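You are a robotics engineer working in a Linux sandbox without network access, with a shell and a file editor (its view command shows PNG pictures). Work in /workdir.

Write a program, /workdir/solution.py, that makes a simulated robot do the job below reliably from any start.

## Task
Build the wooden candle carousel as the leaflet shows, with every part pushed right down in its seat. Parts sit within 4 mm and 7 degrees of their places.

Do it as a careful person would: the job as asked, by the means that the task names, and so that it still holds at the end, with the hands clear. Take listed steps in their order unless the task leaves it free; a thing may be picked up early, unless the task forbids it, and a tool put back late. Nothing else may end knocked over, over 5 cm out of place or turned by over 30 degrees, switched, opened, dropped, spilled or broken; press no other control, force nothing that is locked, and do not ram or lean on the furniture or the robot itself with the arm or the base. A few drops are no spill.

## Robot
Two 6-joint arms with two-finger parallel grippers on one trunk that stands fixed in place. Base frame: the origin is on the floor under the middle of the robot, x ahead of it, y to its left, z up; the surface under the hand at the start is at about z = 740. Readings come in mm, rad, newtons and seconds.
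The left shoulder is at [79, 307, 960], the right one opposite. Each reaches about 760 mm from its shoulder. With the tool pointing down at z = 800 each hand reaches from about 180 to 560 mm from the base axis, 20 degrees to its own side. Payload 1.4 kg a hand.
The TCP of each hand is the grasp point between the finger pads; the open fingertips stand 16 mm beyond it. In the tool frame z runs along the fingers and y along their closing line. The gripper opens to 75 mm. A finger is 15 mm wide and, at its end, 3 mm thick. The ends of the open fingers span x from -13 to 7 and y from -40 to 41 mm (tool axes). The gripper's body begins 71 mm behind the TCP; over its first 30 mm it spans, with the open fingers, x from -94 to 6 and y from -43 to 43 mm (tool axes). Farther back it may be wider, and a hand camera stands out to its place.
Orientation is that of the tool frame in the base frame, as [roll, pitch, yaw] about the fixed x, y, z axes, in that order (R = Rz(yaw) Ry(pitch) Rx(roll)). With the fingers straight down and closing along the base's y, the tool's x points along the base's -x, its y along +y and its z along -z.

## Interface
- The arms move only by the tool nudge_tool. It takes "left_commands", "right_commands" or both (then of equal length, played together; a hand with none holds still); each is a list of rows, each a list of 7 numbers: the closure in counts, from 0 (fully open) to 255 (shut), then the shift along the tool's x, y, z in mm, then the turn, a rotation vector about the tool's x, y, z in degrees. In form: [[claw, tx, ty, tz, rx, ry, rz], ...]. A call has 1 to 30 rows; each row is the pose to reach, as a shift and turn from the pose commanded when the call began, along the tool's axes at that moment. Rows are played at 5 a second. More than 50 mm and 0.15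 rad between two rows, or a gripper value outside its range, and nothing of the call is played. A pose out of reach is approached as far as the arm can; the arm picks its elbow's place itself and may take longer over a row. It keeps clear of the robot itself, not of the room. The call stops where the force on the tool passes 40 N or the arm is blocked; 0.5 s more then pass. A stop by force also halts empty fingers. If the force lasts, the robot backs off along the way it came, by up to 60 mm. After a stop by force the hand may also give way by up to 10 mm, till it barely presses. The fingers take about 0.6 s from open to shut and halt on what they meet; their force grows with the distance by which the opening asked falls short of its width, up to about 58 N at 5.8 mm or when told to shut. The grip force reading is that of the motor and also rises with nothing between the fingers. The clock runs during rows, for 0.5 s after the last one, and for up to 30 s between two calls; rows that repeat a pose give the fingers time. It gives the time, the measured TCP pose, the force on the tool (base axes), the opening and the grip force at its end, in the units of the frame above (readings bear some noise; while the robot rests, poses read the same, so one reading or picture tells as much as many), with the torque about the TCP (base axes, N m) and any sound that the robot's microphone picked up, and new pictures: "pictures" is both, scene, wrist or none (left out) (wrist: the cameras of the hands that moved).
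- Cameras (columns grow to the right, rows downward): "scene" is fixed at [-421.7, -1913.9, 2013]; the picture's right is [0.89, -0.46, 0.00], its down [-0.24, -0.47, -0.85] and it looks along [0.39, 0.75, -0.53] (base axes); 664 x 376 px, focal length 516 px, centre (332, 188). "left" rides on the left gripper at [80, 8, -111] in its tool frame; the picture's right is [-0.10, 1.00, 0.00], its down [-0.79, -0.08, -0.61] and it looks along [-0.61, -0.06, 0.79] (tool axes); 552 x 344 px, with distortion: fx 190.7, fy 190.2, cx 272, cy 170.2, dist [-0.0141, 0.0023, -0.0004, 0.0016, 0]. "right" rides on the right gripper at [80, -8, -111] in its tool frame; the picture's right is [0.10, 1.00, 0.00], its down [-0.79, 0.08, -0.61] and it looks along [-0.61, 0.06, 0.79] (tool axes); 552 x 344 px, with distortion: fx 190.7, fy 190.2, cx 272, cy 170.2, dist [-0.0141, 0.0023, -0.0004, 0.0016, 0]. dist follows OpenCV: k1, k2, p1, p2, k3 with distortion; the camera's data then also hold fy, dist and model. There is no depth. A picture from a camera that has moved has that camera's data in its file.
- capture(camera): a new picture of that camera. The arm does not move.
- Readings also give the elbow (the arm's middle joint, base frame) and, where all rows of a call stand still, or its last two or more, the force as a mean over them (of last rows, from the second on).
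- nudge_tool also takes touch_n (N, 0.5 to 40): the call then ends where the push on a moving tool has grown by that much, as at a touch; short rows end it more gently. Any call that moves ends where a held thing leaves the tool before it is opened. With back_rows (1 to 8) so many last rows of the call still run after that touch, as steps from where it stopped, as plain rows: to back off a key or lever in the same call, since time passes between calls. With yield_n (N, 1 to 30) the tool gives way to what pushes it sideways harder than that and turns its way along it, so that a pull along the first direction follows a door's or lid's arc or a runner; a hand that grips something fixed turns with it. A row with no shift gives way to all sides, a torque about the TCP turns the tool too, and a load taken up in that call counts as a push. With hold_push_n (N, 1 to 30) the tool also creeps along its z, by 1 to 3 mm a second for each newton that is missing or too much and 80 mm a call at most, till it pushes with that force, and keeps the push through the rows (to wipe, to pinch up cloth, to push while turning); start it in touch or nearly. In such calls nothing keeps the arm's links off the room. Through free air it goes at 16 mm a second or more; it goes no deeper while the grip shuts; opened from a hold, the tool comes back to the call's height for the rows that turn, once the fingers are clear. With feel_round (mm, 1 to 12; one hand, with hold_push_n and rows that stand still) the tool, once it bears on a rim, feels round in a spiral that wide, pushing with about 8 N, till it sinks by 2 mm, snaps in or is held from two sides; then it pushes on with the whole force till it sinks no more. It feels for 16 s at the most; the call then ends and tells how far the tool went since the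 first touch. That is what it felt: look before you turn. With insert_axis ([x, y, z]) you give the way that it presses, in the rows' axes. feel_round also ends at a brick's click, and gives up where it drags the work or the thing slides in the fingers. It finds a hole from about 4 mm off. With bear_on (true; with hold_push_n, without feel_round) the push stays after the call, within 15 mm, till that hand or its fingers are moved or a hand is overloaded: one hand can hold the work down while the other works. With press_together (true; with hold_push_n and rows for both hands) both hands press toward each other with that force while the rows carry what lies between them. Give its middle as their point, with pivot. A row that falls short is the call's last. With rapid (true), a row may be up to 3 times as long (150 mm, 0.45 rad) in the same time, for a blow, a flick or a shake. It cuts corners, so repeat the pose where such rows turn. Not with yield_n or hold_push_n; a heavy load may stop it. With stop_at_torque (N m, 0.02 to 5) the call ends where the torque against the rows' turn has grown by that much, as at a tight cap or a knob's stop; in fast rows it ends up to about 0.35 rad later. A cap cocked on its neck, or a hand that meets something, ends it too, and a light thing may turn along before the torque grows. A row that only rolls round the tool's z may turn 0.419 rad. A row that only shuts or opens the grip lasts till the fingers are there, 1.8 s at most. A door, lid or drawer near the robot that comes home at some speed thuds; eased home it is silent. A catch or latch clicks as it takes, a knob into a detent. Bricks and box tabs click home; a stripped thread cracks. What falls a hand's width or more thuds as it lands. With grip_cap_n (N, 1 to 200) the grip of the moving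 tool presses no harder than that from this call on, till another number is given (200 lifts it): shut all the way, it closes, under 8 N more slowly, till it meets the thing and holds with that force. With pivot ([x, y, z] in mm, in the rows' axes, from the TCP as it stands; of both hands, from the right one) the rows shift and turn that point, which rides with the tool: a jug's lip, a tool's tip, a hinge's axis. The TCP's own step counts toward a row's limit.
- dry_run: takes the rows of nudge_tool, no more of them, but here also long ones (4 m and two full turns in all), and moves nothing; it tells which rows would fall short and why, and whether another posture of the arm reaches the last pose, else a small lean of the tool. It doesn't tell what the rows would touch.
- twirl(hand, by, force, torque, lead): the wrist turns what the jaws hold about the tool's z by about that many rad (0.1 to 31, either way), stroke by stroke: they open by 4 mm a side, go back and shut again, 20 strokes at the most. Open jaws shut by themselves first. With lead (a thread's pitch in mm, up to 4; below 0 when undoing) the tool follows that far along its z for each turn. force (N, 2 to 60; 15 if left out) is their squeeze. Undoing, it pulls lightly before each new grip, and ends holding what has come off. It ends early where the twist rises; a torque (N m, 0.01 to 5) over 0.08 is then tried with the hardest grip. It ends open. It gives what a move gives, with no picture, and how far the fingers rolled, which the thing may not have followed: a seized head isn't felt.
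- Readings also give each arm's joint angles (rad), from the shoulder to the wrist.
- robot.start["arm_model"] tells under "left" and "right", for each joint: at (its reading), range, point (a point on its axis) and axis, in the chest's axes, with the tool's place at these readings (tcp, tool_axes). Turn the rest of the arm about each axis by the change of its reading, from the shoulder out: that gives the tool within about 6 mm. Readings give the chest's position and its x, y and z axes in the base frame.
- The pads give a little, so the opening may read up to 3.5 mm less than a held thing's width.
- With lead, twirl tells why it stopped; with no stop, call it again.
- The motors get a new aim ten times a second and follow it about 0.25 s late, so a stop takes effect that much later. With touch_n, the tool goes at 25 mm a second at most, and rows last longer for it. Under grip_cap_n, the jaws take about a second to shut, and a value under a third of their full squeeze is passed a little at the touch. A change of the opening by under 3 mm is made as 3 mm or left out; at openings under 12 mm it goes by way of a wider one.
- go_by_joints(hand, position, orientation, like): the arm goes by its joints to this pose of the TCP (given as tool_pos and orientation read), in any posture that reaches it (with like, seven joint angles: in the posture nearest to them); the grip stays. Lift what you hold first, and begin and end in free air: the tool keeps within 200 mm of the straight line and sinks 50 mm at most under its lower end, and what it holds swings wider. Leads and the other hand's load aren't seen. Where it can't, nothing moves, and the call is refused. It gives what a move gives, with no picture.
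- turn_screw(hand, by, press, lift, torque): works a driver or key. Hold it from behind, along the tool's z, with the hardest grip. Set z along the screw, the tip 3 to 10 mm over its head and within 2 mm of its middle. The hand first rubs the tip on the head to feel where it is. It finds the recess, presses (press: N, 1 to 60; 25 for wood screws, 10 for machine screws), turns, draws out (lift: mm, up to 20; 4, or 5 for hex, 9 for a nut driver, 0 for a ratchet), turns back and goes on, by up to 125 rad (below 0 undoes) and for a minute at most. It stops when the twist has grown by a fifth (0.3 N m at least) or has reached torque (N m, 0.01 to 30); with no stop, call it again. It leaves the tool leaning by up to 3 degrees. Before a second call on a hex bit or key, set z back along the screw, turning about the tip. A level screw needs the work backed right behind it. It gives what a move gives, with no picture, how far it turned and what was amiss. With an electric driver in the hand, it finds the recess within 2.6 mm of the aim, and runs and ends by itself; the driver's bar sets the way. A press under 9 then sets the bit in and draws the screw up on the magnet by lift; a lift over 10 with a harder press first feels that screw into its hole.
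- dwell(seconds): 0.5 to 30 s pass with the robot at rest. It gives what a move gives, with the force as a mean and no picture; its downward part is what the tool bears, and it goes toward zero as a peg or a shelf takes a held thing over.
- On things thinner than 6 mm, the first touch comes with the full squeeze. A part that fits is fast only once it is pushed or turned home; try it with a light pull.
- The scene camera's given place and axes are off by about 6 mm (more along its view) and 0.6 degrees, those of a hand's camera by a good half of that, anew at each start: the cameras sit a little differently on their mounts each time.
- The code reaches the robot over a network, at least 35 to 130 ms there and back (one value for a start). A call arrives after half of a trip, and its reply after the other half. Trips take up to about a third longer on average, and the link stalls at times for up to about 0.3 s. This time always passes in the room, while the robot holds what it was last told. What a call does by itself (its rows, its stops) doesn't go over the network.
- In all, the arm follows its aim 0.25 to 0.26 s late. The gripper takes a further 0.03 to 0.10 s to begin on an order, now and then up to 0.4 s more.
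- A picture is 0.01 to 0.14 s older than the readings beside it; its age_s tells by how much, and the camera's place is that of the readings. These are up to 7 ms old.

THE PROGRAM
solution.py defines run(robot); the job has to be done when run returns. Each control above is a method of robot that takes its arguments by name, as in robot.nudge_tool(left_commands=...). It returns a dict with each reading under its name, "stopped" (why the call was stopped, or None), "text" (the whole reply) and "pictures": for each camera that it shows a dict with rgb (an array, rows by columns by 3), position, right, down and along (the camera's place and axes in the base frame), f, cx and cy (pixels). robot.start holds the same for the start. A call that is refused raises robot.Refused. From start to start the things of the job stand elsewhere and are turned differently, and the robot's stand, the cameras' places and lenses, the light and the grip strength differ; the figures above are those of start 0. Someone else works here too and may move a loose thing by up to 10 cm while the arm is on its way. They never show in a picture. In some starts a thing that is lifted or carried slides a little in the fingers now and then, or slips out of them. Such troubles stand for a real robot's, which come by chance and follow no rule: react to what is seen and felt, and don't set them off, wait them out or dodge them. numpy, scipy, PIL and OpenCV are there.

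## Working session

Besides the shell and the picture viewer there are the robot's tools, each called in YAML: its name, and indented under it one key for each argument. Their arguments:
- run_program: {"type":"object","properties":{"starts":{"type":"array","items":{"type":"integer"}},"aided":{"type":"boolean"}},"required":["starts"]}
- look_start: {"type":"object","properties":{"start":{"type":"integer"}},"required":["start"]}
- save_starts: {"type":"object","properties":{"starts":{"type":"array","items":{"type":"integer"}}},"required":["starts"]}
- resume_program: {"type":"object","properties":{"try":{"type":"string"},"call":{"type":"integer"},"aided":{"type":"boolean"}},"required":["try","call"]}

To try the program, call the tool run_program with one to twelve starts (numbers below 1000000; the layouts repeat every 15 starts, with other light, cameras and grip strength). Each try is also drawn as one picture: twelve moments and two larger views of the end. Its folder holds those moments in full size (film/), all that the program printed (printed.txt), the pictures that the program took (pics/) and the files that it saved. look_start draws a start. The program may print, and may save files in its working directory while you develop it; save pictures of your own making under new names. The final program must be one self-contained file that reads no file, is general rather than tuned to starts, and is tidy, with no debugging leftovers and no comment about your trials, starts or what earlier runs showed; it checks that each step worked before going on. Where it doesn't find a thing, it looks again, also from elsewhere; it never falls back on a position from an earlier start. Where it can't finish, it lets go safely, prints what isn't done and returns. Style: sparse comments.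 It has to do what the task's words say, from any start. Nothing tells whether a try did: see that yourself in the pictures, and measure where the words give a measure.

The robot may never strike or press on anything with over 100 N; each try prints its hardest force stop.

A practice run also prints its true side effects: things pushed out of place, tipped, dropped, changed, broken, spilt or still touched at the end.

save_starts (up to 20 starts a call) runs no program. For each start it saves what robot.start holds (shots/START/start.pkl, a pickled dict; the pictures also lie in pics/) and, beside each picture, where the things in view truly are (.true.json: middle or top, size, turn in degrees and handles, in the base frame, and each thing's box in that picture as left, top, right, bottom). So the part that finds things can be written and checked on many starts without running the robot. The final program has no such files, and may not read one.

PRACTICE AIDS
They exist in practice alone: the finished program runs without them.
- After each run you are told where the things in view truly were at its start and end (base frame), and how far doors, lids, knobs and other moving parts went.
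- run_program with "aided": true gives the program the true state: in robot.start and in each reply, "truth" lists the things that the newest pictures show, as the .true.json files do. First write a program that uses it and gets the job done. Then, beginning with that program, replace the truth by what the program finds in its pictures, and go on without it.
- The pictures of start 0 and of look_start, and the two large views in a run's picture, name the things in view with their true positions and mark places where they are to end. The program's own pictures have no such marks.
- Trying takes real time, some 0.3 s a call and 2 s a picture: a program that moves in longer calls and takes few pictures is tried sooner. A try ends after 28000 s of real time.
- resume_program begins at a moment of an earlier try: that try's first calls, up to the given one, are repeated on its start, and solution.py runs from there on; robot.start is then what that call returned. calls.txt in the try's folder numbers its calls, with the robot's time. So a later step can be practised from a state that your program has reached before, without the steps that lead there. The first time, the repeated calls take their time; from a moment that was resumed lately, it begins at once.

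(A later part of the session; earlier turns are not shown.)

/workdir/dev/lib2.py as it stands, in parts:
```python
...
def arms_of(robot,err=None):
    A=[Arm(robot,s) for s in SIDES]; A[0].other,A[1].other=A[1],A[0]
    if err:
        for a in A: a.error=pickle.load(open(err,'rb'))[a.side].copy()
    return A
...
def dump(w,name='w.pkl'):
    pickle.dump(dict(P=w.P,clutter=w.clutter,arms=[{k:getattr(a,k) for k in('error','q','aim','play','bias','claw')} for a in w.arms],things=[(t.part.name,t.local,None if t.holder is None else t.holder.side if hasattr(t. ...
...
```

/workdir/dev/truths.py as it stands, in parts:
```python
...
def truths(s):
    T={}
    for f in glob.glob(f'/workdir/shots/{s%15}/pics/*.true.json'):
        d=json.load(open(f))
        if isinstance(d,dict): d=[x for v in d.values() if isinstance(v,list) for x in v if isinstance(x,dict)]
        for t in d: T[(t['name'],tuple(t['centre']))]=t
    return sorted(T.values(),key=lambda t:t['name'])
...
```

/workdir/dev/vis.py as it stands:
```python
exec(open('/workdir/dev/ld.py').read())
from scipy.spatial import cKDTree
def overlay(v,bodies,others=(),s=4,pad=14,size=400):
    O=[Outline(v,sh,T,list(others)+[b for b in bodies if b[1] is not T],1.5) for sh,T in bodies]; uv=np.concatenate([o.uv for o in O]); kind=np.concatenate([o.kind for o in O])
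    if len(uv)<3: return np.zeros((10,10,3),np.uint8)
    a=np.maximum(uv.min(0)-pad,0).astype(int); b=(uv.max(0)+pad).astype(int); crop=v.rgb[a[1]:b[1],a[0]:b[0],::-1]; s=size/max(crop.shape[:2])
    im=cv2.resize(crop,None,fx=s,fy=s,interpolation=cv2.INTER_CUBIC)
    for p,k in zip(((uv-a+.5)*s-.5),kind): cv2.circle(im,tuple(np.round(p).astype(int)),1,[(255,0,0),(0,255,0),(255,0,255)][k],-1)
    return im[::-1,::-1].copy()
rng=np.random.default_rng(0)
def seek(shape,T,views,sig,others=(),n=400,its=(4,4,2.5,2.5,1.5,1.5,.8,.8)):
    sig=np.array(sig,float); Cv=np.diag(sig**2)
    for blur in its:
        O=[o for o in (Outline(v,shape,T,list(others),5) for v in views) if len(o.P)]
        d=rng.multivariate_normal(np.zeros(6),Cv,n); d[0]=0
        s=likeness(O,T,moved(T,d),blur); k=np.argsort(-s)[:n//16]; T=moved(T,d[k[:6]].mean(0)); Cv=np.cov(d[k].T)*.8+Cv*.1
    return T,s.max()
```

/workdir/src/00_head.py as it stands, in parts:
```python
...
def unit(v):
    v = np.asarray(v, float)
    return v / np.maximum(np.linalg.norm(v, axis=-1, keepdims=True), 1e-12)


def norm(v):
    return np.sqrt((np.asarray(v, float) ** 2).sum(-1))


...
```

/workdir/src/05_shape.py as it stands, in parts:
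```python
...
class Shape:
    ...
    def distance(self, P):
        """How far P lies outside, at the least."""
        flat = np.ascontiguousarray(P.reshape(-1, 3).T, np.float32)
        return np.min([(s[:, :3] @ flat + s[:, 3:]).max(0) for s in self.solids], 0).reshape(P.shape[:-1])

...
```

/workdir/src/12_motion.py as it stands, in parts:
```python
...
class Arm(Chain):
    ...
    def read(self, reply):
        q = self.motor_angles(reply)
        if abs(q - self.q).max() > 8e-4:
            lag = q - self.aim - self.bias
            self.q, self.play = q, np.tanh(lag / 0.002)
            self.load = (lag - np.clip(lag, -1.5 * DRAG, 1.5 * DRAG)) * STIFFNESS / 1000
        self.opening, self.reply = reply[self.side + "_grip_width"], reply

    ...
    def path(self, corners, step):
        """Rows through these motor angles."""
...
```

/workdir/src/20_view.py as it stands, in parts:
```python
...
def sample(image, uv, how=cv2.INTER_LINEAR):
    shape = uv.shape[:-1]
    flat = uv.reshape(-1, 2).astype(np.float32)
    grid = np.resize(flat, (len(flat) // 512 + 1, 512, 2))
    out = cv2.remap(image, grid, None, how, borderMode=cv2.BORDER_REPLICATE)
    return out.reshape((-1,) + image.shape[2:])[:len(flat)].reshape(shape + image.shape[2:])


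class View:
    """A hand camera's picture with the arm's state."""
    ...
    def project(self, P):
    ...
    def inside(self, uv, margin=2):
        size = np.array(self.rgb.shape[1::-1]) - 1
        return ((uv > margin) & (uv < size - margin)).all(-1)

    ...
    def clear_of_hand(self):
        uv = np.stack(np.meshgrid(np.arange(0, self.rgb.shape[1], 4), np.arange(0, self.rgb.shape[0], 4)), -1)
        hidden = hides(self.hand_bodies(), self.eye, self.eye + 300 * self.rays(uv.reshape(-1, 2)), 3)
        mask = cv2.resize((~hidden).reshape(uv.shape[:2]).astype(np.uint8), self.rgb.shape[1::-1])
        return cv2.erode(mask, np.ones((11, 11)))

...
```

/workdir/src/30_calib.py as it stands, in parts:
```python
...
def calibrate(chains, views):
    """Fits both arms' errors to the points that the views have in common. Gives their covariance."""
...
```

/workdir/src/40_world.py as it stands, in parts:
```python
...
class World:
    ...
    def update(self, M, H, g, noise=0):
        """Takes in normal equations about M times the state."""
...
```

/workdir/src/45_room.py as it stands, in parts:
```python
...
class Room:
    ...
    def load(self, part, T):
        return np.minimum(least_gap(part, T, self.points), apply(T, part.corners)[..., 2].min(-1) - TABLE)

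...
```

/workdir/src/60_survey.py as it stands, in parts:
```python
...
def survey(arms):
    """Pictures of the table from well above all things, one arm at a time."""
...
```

run_program:
  starts: [8,9,10,11,12,13,14]
  aided: true

```text
start 8: the program ran to its end; ended at 82 s after 58 calls; force stops 0; side effects: none; picture: runs/032_start8/film.png
truly, at the start (base frame, mm): carousel base middle [477.0, -37.0, 758.0], turned -90.0 degrees; spindle middle [459.0, 207.0, 839.0], turned -89.0 degrees; white turntable middle [680.0, 203.0, 753.0], turned -176.0 degrees; green tree middle [408.0, 377.0, 771.0], turned 147.0 degrees; green tree middle [457.0, 375.0, 771.0], turned 130.0 degrees; green tree middle [512.0, 419.0, 771.0], turned -84.0 degrees; turned pillar middle [460.0, 259.0, 825.0], turned -89.0 degrees; turned pillar middle [462.0, 155.0, 825.0], turned -89.0 degrees; crossbar middle [612.0, -278.0, 747.0], turned -89.0 degrees; red hub middle [580.0, 386.0, 759.0], turned 101.0 degrees; vane middle [669.0, -115.0, 747.0], turned -113.0 degrees; vane middle [609.0, -281.0, 760.0], turned 122.0 degrees; vane middle [594.0, -447.0, 747.0], turned 46.0 degrees; vane middle [397.0, -359.0, 747.0], turned -115.0 degrees; vane middle [402.0, -233.0, 751.0], turned -174.0 degrees; vane middle [480.0, -468.0, 769.0], turned 166.0 degrees
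truly, at the end (base frame, mm): carousel base middle [477.0, -37.0, 758.0], turned -90.0 degrees; spindle middle [459.0, 207.0, 839.0], turned -89.0 degrees; white turntable middle [680.0, 203.0, 753.0], turned -176.0 degrees; green tree middle [512.0, 419.0, 771.0], turned -84.0 degrees; turned pillar middle [460.0, 259.0, 825.0], turned -89.0 degrees; turned pillar middle [462.0, 155.0, 825.0], turned -89.0 degrees; crossbar middle [612.0, -278.0, 747.0], turned -89.0 degrees; red hub middle [580.0, 386.0, 759.0], turned 101.0 degrees; vane middle [669.0, -115.0, 747.0], turned -113.0 degrees; vane middle [609.0, -281.0, 760.0], turned 122.0 degrees; vane middle [594.0, -447.0, 747.0], turned 46.0 degrees; vane middle [397.0, -359.0, 747.0], turned -115.0 degrees; vane middle [402.0, -233.0, 751.0], turned -174.0 degrees; vane middle [480.0, -468.0, 769.0], turned 166.0 degrees; red candle middle [464.0, 103.0, 778.0], turned -89.0 degrees; red candle middle [404.0, 102.0, 778.0], turned -89.0 degrees

start 9: the program ran to its end; ended at 87 s after 58 calls; force stops 0; side effects: none; picture: runs/032_start9/film.png
truly, at the start (base frame, mm): carousel base middle [519.0, 14.0, 758.0], turned -99.0 degrees; spindle middle [358.0, 282.0, 839.0], turned -91.0 degrees; white turntable middle [495.0, 217.0, 753.0], turned -79.0 degrees; green tree middle [442.0, 433.0, 771.0], turned -113.0 degrees; green tree middle [574.0, 394.0, 771.0], turned -58.0 degrees; green tree middle [307.0, 65.0, 771.0], turned -138.0 degrees; turned pillar middle [361.0, 334.0, 825.0], turned -91.0 degrees; turned pillar middle [359.0, 230.0, 825.0], turned -91.0 degrees; crossbar middle [659.0, -373.0, 747.0], turned -106.0 degrees; red hub middle [642.0, 294.0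, 759.0], turned -123.0 degrees; vane middle [321.0, -51.0, 747.0], turned -73.0 degrees; vane middle [595.0, -165.0, 747.0], turned 107.0 degrees; vane middle [608.0, -289.0, 751.0], turned 110.0 degrees; vane middle [346.0, -275.0, 747.0], turned -120.0 degrees; vane middle [350.0, -400.0, 751.0], turned 39.0 degrees; vane middle [478.0, -406.0, 754.0], turned 104.0 degrees
truly, at the end (base frame, mm): carousel base middle [519.0, 14.0, 758.0], turned -99.0 degrees; white turntable middle [495.0, 217.0, 753.0], turned -79.0 degrees; green tree middle [574.0, 394.0, 771.0], turned -58.0 degrees; turned pillar middle [359.0, 230.0, 825.0], turned -91.0 degrees; crossbar middle [659.0, -373.0, 747.0], turned -106.0 degrees; red hub middle [642.0, 294.0, 759.0], turned -123.0 degrees; vane middle [321.0, -51.0, 747.0], turned -73.0 degrees; vane middle [595.0, -165.0, 747.0], turned 107.0 degrees; vane middle [608.0, -289.0, 751.0], turned 110.0 degrees; vane middle [346.0, -275.0, 747.0], turned -120.0 degrees; vane middle [350.0, -400.0, 751.0], turned 39.0 degrees; vane middle [478.0, -406.0, 754.0], turned 104.0 degrees; red candle middle [357.0, 178.0, 778.0], turned -91.0 degrees; red candle middle [297.0, 179.0, 778.0], turned -91.0 degrees; green clamp ring middle [405.0, 605.0, 748.0], turned -90.0 degrees; parts block middle [330.0, 283.0, 752.0], turned -91.0 degrees

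start 10: the program ran to its end; ended at 83 s after 58 calls; force stops 0; side effects: none; picture: runs/032_start10/film.png
truly, at the start (base frame, mm): carousel base middle [531.0, 46.0, 758.0], turned -88.0 degrees; spindle middle [508.0, 318.0, 839.0], turned -90.0 degrees; white turntable middle [631.0, 325.0, 753.0], turned -5.0 degrees; green tree middle [490.0, 178.0, 771.0], turned 79.0 degrees; green tree middle [371.0, 324.0, 771.0], turned -60.0 degrees; green tree middle [465.0, 469.0, 771.0], turned -55.0 degrees; turned pillar middle [510.0, 370.0, 825.0], turned -90.0 degrees; turned pillar middle [510.0, 266.0, 825.0], turned -90.0 degrees; crossbar middle [699.0, -282.0, 747.0], turned 11.0 degrees; red hub middle [672.0, 506.0, 759.0], turned 89.0 degrees; vane middle [359.0, 76.0, 747.0], turned 158.0 degrees; vane middle [379.0, -117.0, 747.0], turned 73.0 degrees; vane middle [377.0, -294.0, 747.0], turned -174.0 degrees; vane middle [525.0, -295.0, 768.0], turned -1.0 degrees; vane middle [648.0, -143.0, 747.0], turned 111.0 degrees; vane middle [591.0, -370.0, 751.0], turned 164.0 degrees
truly, at the end (base frame, mm): carousel base middle [531.0, 46.0, 758.0], turned -88.0 degrees; spindle middle [508.0, 318.0, 839.0], turned -90.0 degrees; white turntable middle [631.0, 325.0, 753.0], turned -5.0 degrees; green tree middle [490.0, 178.0, 771.0], turned 79.0 degrees; green tree middle [371.0, 324.0, 771.0], turned -60.0 degrees; green tree middle [465.0, 469.0, 771.0], turned -55.0 degrees; turned pillar middle [510.0, 370.0, 825.0], turned -90.0 degrees; turned pillar middle [510.0, 266.0, 825.0], turned -90.0 degrees; crossbar middle [699.0, -282.0, 747.0], turned 11.0 degrees; red hub middle [672.0, 506.0, 759.0], turned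 89.0 degrees; vane middle [359.0, 76.0, 747.0], turned 158.0 degrees; vane middle [379.0, -117.0, 747.0], turned 73.0 degrees; vane middle [377.0, -294.0, 747.0], turned -174.0 degrees; vane middle [525.0, -295.0, 768.0], turned -1.0 degrees; vane middle [648.0, -143.0, 747.0], turned 111.0 degrees; vane middle [591.0, -370.0, 751.0], turned 164.0 degrees

start 11: the program ran to its end; ended at 88 s after 58 calls; force stops 0; side effects: none; picture: runs/032_start11/film.png
truly, at the start (base frame, mm): carousel base middle [475.0, 200.0, 758.0], turned -90.0 degrees; spindle middle [473.0, 460.0, 839.0], turned -86.0 degrees; white turntable middle [269.0, 619.0, 753.0], turned 81.0 degrees; green tree middle [320.0, 492.0, 750.0], turned 138.0 degrees; green tree middle [637.0, 253.0, 771.0], turned 128.0 degrees; green tree middle [413.0, 629.0, 771.0], turned -137.0 degrees; turned pillar middle [467.0, 511.0, 825.0], turned -86.0 degrees; turned pillar middle [475.0, 408.0, 825.0], turned -86.0 degrees; crossbar middle [638.0, -42.0, 747.0], turned -91.0 degrees; red hub middle [636.0, 403.0, 759.0], turned 71.0 degrees; vane middle [626.0, 153.0, 747.0], turned 48.0 degrees; vane middle [293.0, 81.0, 747.0], turned 142.0 degrees; vane middle [456.0, -52.0, 768.0], turned 1.0 degrees; vane middle [320.0, -10.0, 747.0], turned 134.0 degrees; vane middle [419.0, 62.0, 768.0], turned -176.0 degrees; vane middle [640.0, -114.0, 761.0], turned 129.0 degrees
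truly, at the end (base frame, mm): carousel base middle [475.0, 200.0, 758.0], turned -90.0 degrees; spindle middle [473.0, 460.0, 839.0], turned -86.0 degrees; white turntable middle [269.0, 619.0, 753.0], turned 81.0 degrees; green tree middle [320.0, 492.0, 750.0], turned 138.0 degrees; green tree middle [637.0, 253.0, 771.0], turned 128.0 degrees; green tree middle [413.0, 629.0, 771.0], turned -137.0 degrees; turned pillar middle [467.0, 511.0, 825.0], turned -86.0 degrees; turned pillar middle [475.0, 408.0, 825.0], turned -86.0 degrees; crossbar middle [638.0, -42.0, 747.0], turned -91.0 degrees; red hub middle [636.0, 403.0, 759.0], turned 71.0 degrees; vane middle [626.0, 153.0, 747.0], turned 48.0 degrees; vane middle [293.0, 81.0, 747.0], turned 142.0 degrees; vane middle [456.0, -52.0, 768.0], turned 1.0 degrees; vane middle [320.0, -10.0, 747.0], turned 134.0 degrees; vane middle [419.0, 62.0, 768.0], turned -176.0 degrees; vane middle [640.0, -114.0, 761.0], turned 129.0 degrees

start 12: the program ran to its end; ended at 84 s after 58 calls; force stops 0; side effects: none; picture: runs/032_start12/film.png
truly, at the start (base frame, mm): carousel base middle [449.0, -198.0, 758.0], turned -76.0 degrees; spindle middle [475.0, 65.0, 839.0], turned -89.0 degrees; white turntable middle [570.0, -9.0, 753.0], turned -90.0 degrees; green tree middle [496.0, 212.0, 771.0], turned -11.0 degrees; green tree middle [338.0, 107.0, 771.0], turned -1.0 degrees; green tree middle [563.0, 192.0, 771.0], turned -109.0 degrees; turned pillar middle [476.0, 117.0, 825.0], turned -89.0 degrees; turned pillar middle [478.0, 13.0, 825.0], turned -89.0 degrees; crossbar middle [566.0, -474.0, 747.0], turned -76.0 degrees; red hub middle [651.0, 140.0, 759.0], turned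 49.0 degrees; vane middle [342.0, -391.0, 748.0], turned 32.0 degrees; vane middle [617.0, -613.0, 747.0], turned -116.0 degrees; vane middle [544.0, -407.0, 761.0], turned -15.0 degrees; vane middle [644.0, -479.0, 747.0], turned -101.0 degrees; vane middle [446.0, -676.0, 751.0], turned -35.0 degrees; vane middle [340.0, -575.0, 751.0], turned 37.0 degrees
truly, at the end (base frame, mm): carousel base middle [449.0, -198.0, 758.0], turned -76.0 degrees; spindle middle [475.0, 65.0, 839.0], turned -89.0 degrees; white turntable middle [570.0, -9.0, 753.0], turned -90.0 degrees; green tree middle [496.0, 212.0, 771.0], turned -11.0 degrees; green tree middle [338.0, 107.0, 771.0], turned -1.0 degrees; green tree middle [563.0, 192.0, 771.0], turned -109.0 degrees; turned pillar middle [476.0, 117.0, 825.0], turned -89.0 degrees; turned pillar middle [478.0, 13.0, 825.0], turned -89.0 degrees; crossbar middle [566.0, -474.0, 747.0], turned -76.0 degrees; red hub middle [651.0, 140.0, 759.0], turned 49.0 degrees; vane middle [342.0, -391.0, 748.0], turned 32.0 degrees; vane middle [617.0, -613.0, 747.0], turned -116.0 degrees; vane middle [544.0, -407.0, 761.0], turned -15.0 degrees; vane middle [644.0, -479.0, 747.0], turned -101.0 degrees; vane middle [446.0, -676.0, 751.0], turned -35.0 degrees; vane middle [340.0, -575.0, 751.0], turned 37.0 degrees

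start 13: the program ran to its end; ended at 82 s after 58 calls; force stops 0; side effects: none; picture: runs/032_start13/film.png
truly, at the start (base frame, mm): carousel base middle [559.0, -83.0, 758.0], turned -97.0 degrees; spindle middle [429.0, 171.0, 839.0], turned -106.0 degrees; white turntable middle [573.0, 104.0, 753.0], turned -86.0 degrees; green tree middle [541.0, 347.0, 771.0], turned -25.0 degrees; green tree middle [700.0, 94.0, 771.0], turned -88.0 degrees; green tree middle [504.0, 278.0, 771.0], turned 22.0 degrees; turned pillar middle [446.0, 220.0, 825.0], turned -106.0 degrees; turned pillar middle [417.0, 121.0, 825.0], turned -106.0 degrees; crossbar middle [607.0, -336.0, 747.0], turned -87.0 degrees; red hub middle [764.0, 186.0, 759.0], turned -162.0 degrees; vane middle [666.0, -367.0, 747.0], turned -101.0 degrees; vane middle [504.0, -296.0, 768.0], turned 3.0 degrees; vane middle [561.0, -415.0, 754.0], turned -20.0 degrees; vane middle [470.0, -583.0, 747.0], turned -110.0 degrees; vane middle [371.0, -341.0, 747.0], turned 45.0 degrees; vane middle [512.0, -488.0, 768.0], turned 3.0 degrees
truly, at the end (base frame, mm): carousel base middle [559.0, -83.0, 758.0], turned -97.0 degrees; spindle middle [429.0, 171.0, 839.0], turned -106.0 degrees; white turntable middle [573.0, 104.0, 753.0], turned -86.0 degrees; green tree middle [541.0, 347.0, 771.0], turned -25.0 degrees; green tree middle [700.0, 94.0, 771.0], turned -88.0 degrees; green tree middle [504.0, 278.0, 771.0], turned 22.0 degrees; turned pillar middle [446.0, 220.0, 825.0], turned -106.0 degrees; turned pillar middle [417.0, 121.0, 825.0], turned -106.0 degrees; crossbar middle [607.0, -336.0, 747.0], turned -87.0 degrees; red hub middle [764.0, 186.0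, 759.0], turned -162.0 degrees; vane middle [666.0, -367.0, 747.0], turned -101.0 degrees; vane middle [504.0, -296.0, 768.0], turned 3.0 degrees; vane middle [561.0, -415.0, 754.0], turned -20.0 degrees; vane middle [470.0, -583.0, 747.0], turned -110.0 degrees; vane middle [371.0, -341.0, 747.0], turned 45.0 degrees; vane middle [512.0, -488.0, 768.0], turned 3.0 degrees

start 14: the program ran to its end; ended at 84 s after 58 calls; force stops 0; side effects: none; picture: runs/032_start14/film.png
truly, at the start (base frame, mm): carousel base middle [514.0, -135.0, 758.0], turned -104.0 degrees; spindle middle [509.0, 126.0, 839.0], turned -92.0 degrees; white turntable middle [606.0, 73.0, 753.0], turned 91.0 degrees; green tree middle [423.0, 286.0, 771.0], turned -100.0 degrees; green tree middle [328.0, 200.0, 771.0], turned -76.0 degrees; green tree middle [333.0, -66.0, 771.0], turned 69.0 degrees; turned pillar middle [512.0, 178.0, 825.0], turned -92.0 degrees; turned pillar middle [509.0, 74.0, 825.0], turned -92.0 degrees; crossbar middle [550.0, -400.0, 747.0], turned -90.0 degrees; red hub middle [705.0, 182.0, 759.0], turned 144.0 degrees; vane middle [508.0, -325.0, 747.0], turned 64.0 degrees; vane middle [337.0, -379.0, 747.0], turned -87.0 degrees; vane middle [620.0, -368.0, 747.0], turned 7.0 degrees; vane middle [561.0, -527.0, 747.0], turned -47.0 degrees; vane middle [349.0, -504.0, 751.0], turned 61.0 degrees; vane middle [400.0, -627.0, 751.0], turned 98.0 degrees
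truly, at the end (base frame, mm): carousel base middle [514.0, -135.0, 758.0], turned -104.0 degrees; spindle middle [509.0, 126.0, 839.0], turned -92.0 degrees; white turntable middle [606.0, 73.0, 753.0], turned 91.0 degrees; green tree middle [423.0, 286.0, 771.0], turned -100.0 degrees; green tree middle [328.0, 200.0, 771.0], turned -76.0 degrees; green tree middle [333.0, -66.0, 771.0], turned 69.0 degrees; turned pillar middle [512.0, 178.0, 825.0], turned -92.0 degrees; turned pillar middle [509.0, 74.0, 825.0], turned -92.0 degrees; crossbar middle [550.0, -400.0, 747.0], turned -90.0 degrees; red hub middle [705.0, 182.0, 759.0], turned 144.0 degrees; vane middle [508.0, -325.0, 747.0], turned 64.0 degrees; vane middle [337.0, -379.0, 747.0], turned -87.0 degrees; vane middle [620.0, -368.0, 747.0], turned 7.0 degrees; vane middle [561.0, -527.0, 747.0], turned -47.0 degrees; vane middle [349.0, -504.0, 751.0], turned 61.0 degrees; vane middle [400.0, -627.0, 751.0], turned 98.0 degrees
```

```bash
cd /workdir && export OMP_NUM_THREADS=1 OPENBLAS_NUM_THREADS=1 && cat > dev/sv.py <<'E'
exec(open('/workdir/dev/lib2.py').read())
class R_: pass
def survey_of(n):
    st,L,TR,AS=pickle.load(open(f'/workdir/runs/{"031" if n<8 else "032"}_start{n}/survey.pkl','rb')); rb=R_(); rb.start=st
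    A=arms_of(rb); C={a.side:a for a in A}
    for a,d in zip(A,AS): a.__dict__.update(d)
    V=[View(p,C[s],q,pl,o) for s,p,q,pl,o in L]
    T={}
    for t in truths(n)+[t for t in TR]: T[(t['name'],tuple(np.round(np.array(t['centre'])/3)))]=t
    return A,V,sorted(T.values(),key=lambda t:t['name'])
def calibrated(n):
    A,V,T=survey_of(n); f=f'/workdir/v/cal{n}.pkl'
    if not os.path.exists(f):
        t=time.time(); P,ag=calibrate(A,V); pickle.dump((P,[a.error for a in A],[v.rest for v in V],ag),open(f,'wb')); print(n,'%.0fs'%(time.time()-t),'agreed',ag.min(0).round(),np.median(ag,0).round())
    P,E,R,ag=pickle.load(open(f,'rb'))
    for a,e in zip(A,E): a.error=e.copy()
    for v,r in zip(V,R): v.rest=r; v.update()
    return A,V,T,P
E
cat > /tmp/c.py <<'E'
exec(open('/workdir/dev/sv.py').read())
for n in map(int,sys.argv[1:]): calibrated(n)
E
(python3 /tmp/c.py 0 1 2 3 4 5 6 7 & python3 /tmp/c.py 8 9 10 11 12 13 14; wait)
```

```text
8 21s agreed [143.   8.] [551.  92.]
9 21s agreed [68.  1.] [668. 121.]
10 19s agreed [380.  41.] [743. 221.]
11 24s agreed [227.   0.] [886. 182.]
12 22s agreed [122.   9.] [480.  81.]
13 24s agreed [81.  7.] [485.  70.]
14 25s agreed [144.  24.] [610.  89.]
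0 20s agreed [107.  26.] [552. 115.]
1 23s agreed [182.   4.] [649.  96.]
2 21s agreed [237.  49.] [788. 157.]
3 23s agreed [257.  34.] [703. 141.]
4 22s agreed [163.   4.] [635. 116.]
5 24s agreed [153.  17.] [402.  81.]
6 25s agreed [339.   2.] [798. 171.]
7 21s agreed [126.   5.] [522.  78.]
```

```bash
cd /workdir && export OMP_NUM_THREADS=1 OPENBLAS_NUM_THREADS=1 && cat > dev/topv.py <<'E'
exec(open('/workdir/dev/sv.py').read())
def fused(V,z,cell=2):
    G=np.stack(np.meshgrid(np.arange(880,180,-cell),np.arange(900,-900,-cell),TABLE+z,indexing='ij'),-1)[:,:,0]; S=0;W=0;C=0
    for v in V:
        uv=v.project(G); d=G-v.eye; r=norm(d); w=(v.inside(uv,4)*sample(v.clear_of_hand(),uv)*(d[...,2]/r)**2*(300/r)**4)[...,None]**1.5
        S=S+w*sample(v.rgb,uv); C=C+w*sample(v.colours,uv); W=W+w
    return (S/(W+1e-6)).astype(np.uint8),(C/(W+1e-6)/255)
if __name__=='__main__':
    ims=[]
    for n in map(int,sys.argv[1:]):
        A,V,T,P=calibrated(n); rgb,c=fused(V,8); col=np.clip(c[...,:4]@np.array([[60,140,200],[0,0,255],[0,255,0],[190,110,50]]),0,255).astype(np.uint8)
        ims.append(np.hstack([rgb[...,::-1],col]))
    cv2.imwrite('/workdir/v/a.png',np.vstack(ims))
E
time python3 dev/topv.py 0 4 9 11
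```

```text
real	0m10.948s
user	0m9.635s
sys	0m0.840s
```

View /workdir/v/a.png

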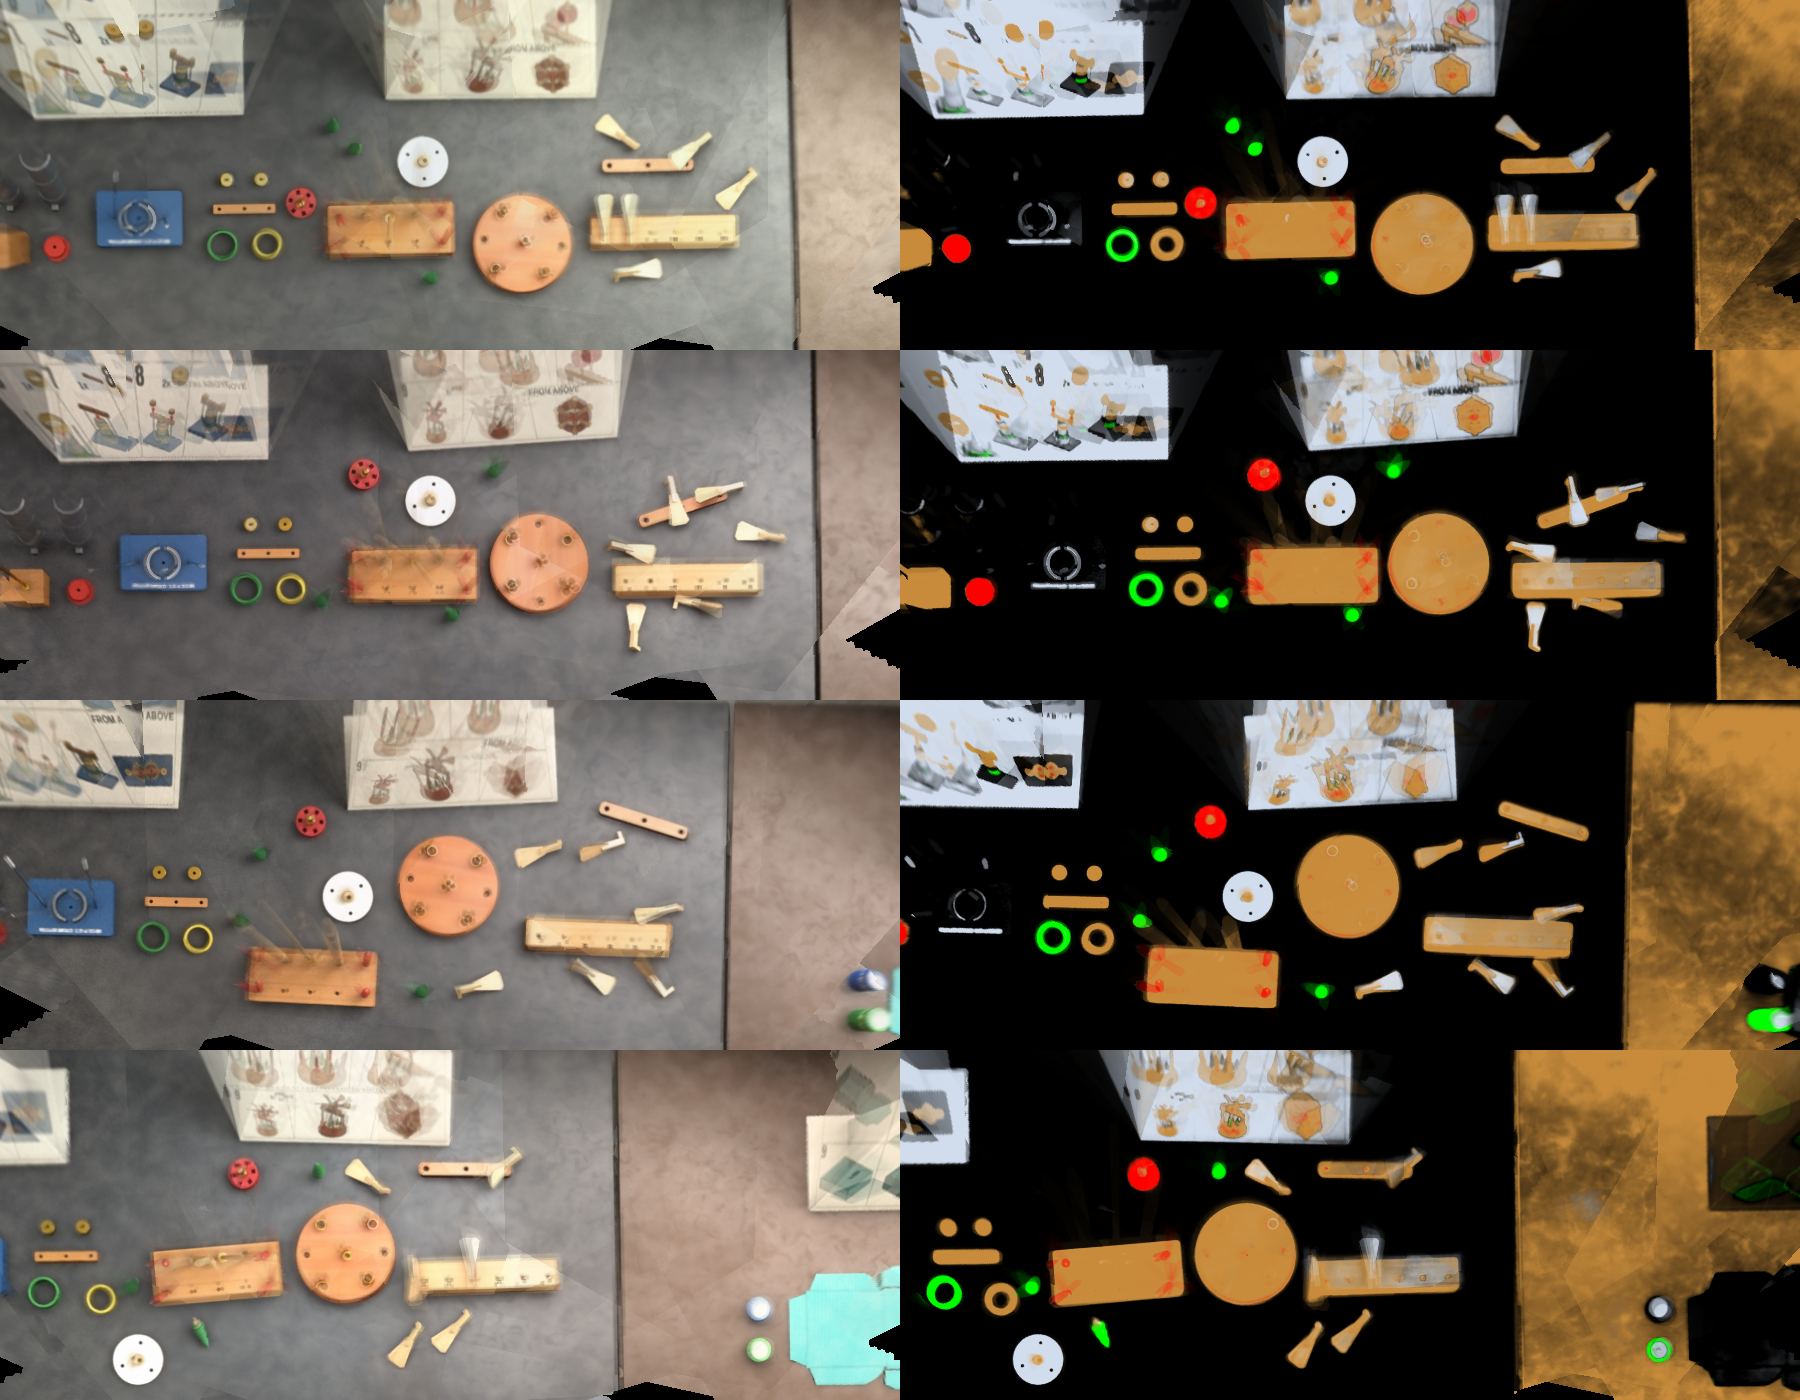

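```bash
cd /workdir && export OMP_NUM_THREADS=1 OPENBLAS_NUM_THREADS=1 && python3 - <<'E'
exec(open('/workdir/dev/sv.py').read())
# stable rests of the vane
g=np.stack(np.meshgrid(np.arange(-5,92,.7),np.arange(-20,20,.7),np.arange(-15,20,.7)),-1).reshape(-1,3); com=g[VANE.distance(g)<0].mean(0); print('com',com,VANE.middle)
from scipy.spatial import Delaunay
h=ConvexHull(VANE.corners)
for e in np.unique(h.equations.round(3),axis=0):
    n=e[:3]; on=VANE.corners[abs(VANE.corners@n+e[3])<.15]; u=unit(np.cross(n,[.3,.5,.1])); B=np.array([u,np.cross(n,u)])
    try: m=-(ConvexHull(on@B.T).equations@np.r_[B@com,1]).max()
    except Exception: continue
    if m>-2: print('up',(-n).round(3).tolist(),'height',round(-(com@n+e[3]),1),'margin',round(m,1))
for n in range(15):
    A,V,T=survey_of(n); print(n,[(t['tilt'],t['foot_top_z'],t['yaw']) for t in truths(n) if t['name']=='vane' and t['centre'][2] not in (747,751,768)])
print(T[0]); print(sorted({t['name'] for t in T}))
for t in T:
    if 'block' in t['name'] or 'board' in t['name'] or 'leaf' in t['name'] or 'hub' in t['name']: print(t['name'],t['centre'],t['size'])
E
```

```text
com [38.  -0.   5.9] [43.2  0.   2.4]
up [1.0, -0.0, 0.0] height 41.8 margin 4.7
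up [0.152, 0.988, -0.0] height 11.0 margin 0.4
up [0.152, -0.988, 0.0] height 11.0 margin -1.4
up [0.151, -0.856, -0.494] height 13.7 margin -1.8
up [0.139, -0.988, 0.069] height 10.9 margin 2.2
up [0.0, 0.723, -0.691] height 8.1 margin 1.7
up [0.0, 0.608, 0.794] height 18.1 margin -1.3
up [0.0, 0.271, -0.963] height 7.8 margin 2.7
up [-0.0, -0.901, 0.433] height 12.0 margin -0.4
up [-0.176, -0.617, 0.767] height 11.5 margin -0.2
up [-0.213, -0.489, 0.846] height 11.4 margin 2.0
up [-1.0, 0.0, 0.0] height 52.2 margin 0.2
0 [(30, [728.0, 779.0], 126.0)]
1 [(23, [734.0, 785.0], 32.0)]
2 [(8, [750.0, 788.0], -160.0)]
3 [(3, [751.0, 786.0], -115.0), (8, [738.0, 776.0], 166.0)]
4 [(0, [740.0, 773.0], 104.0), (31, [726.0, 779.0], -170.0)]
5 [(6, [751.0, 787.0], -74.0)]
6 [(3, [751.0, 786.0], 36.0)]
7 []
8 [(68, [737.0, 782.0], 122.0), (1, [752.0, 786.0], 166.0)]
9 [(17, [729.0, 778.0], 104.0)]
10 []
11 [(73, [733.0, 789.0], 129.0)]
12 [(44, [717.0, 779.0], 32.0), (71, [732.0, 790.0], -15.0)]
13 [(32, [728.0, 779.0], -20.0)]
14 []
{'name': 'carousel base', 'centre': [514.0, -135.0, 758.0], 'size': [196.0, 196.0, 36.0], 'yaw': -104.0, 'tilt': 0, 'foot_top_z': [740.0, 776.0]}
['carousel base', 'crossbar', 'green tree', 'red candle', 'red hub', 'spindle', 'turned pillar', 'vane', 'white turntable']
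red hub [705.0, 182.0, 759.0] [58.0, 58.0, 39.0]
```

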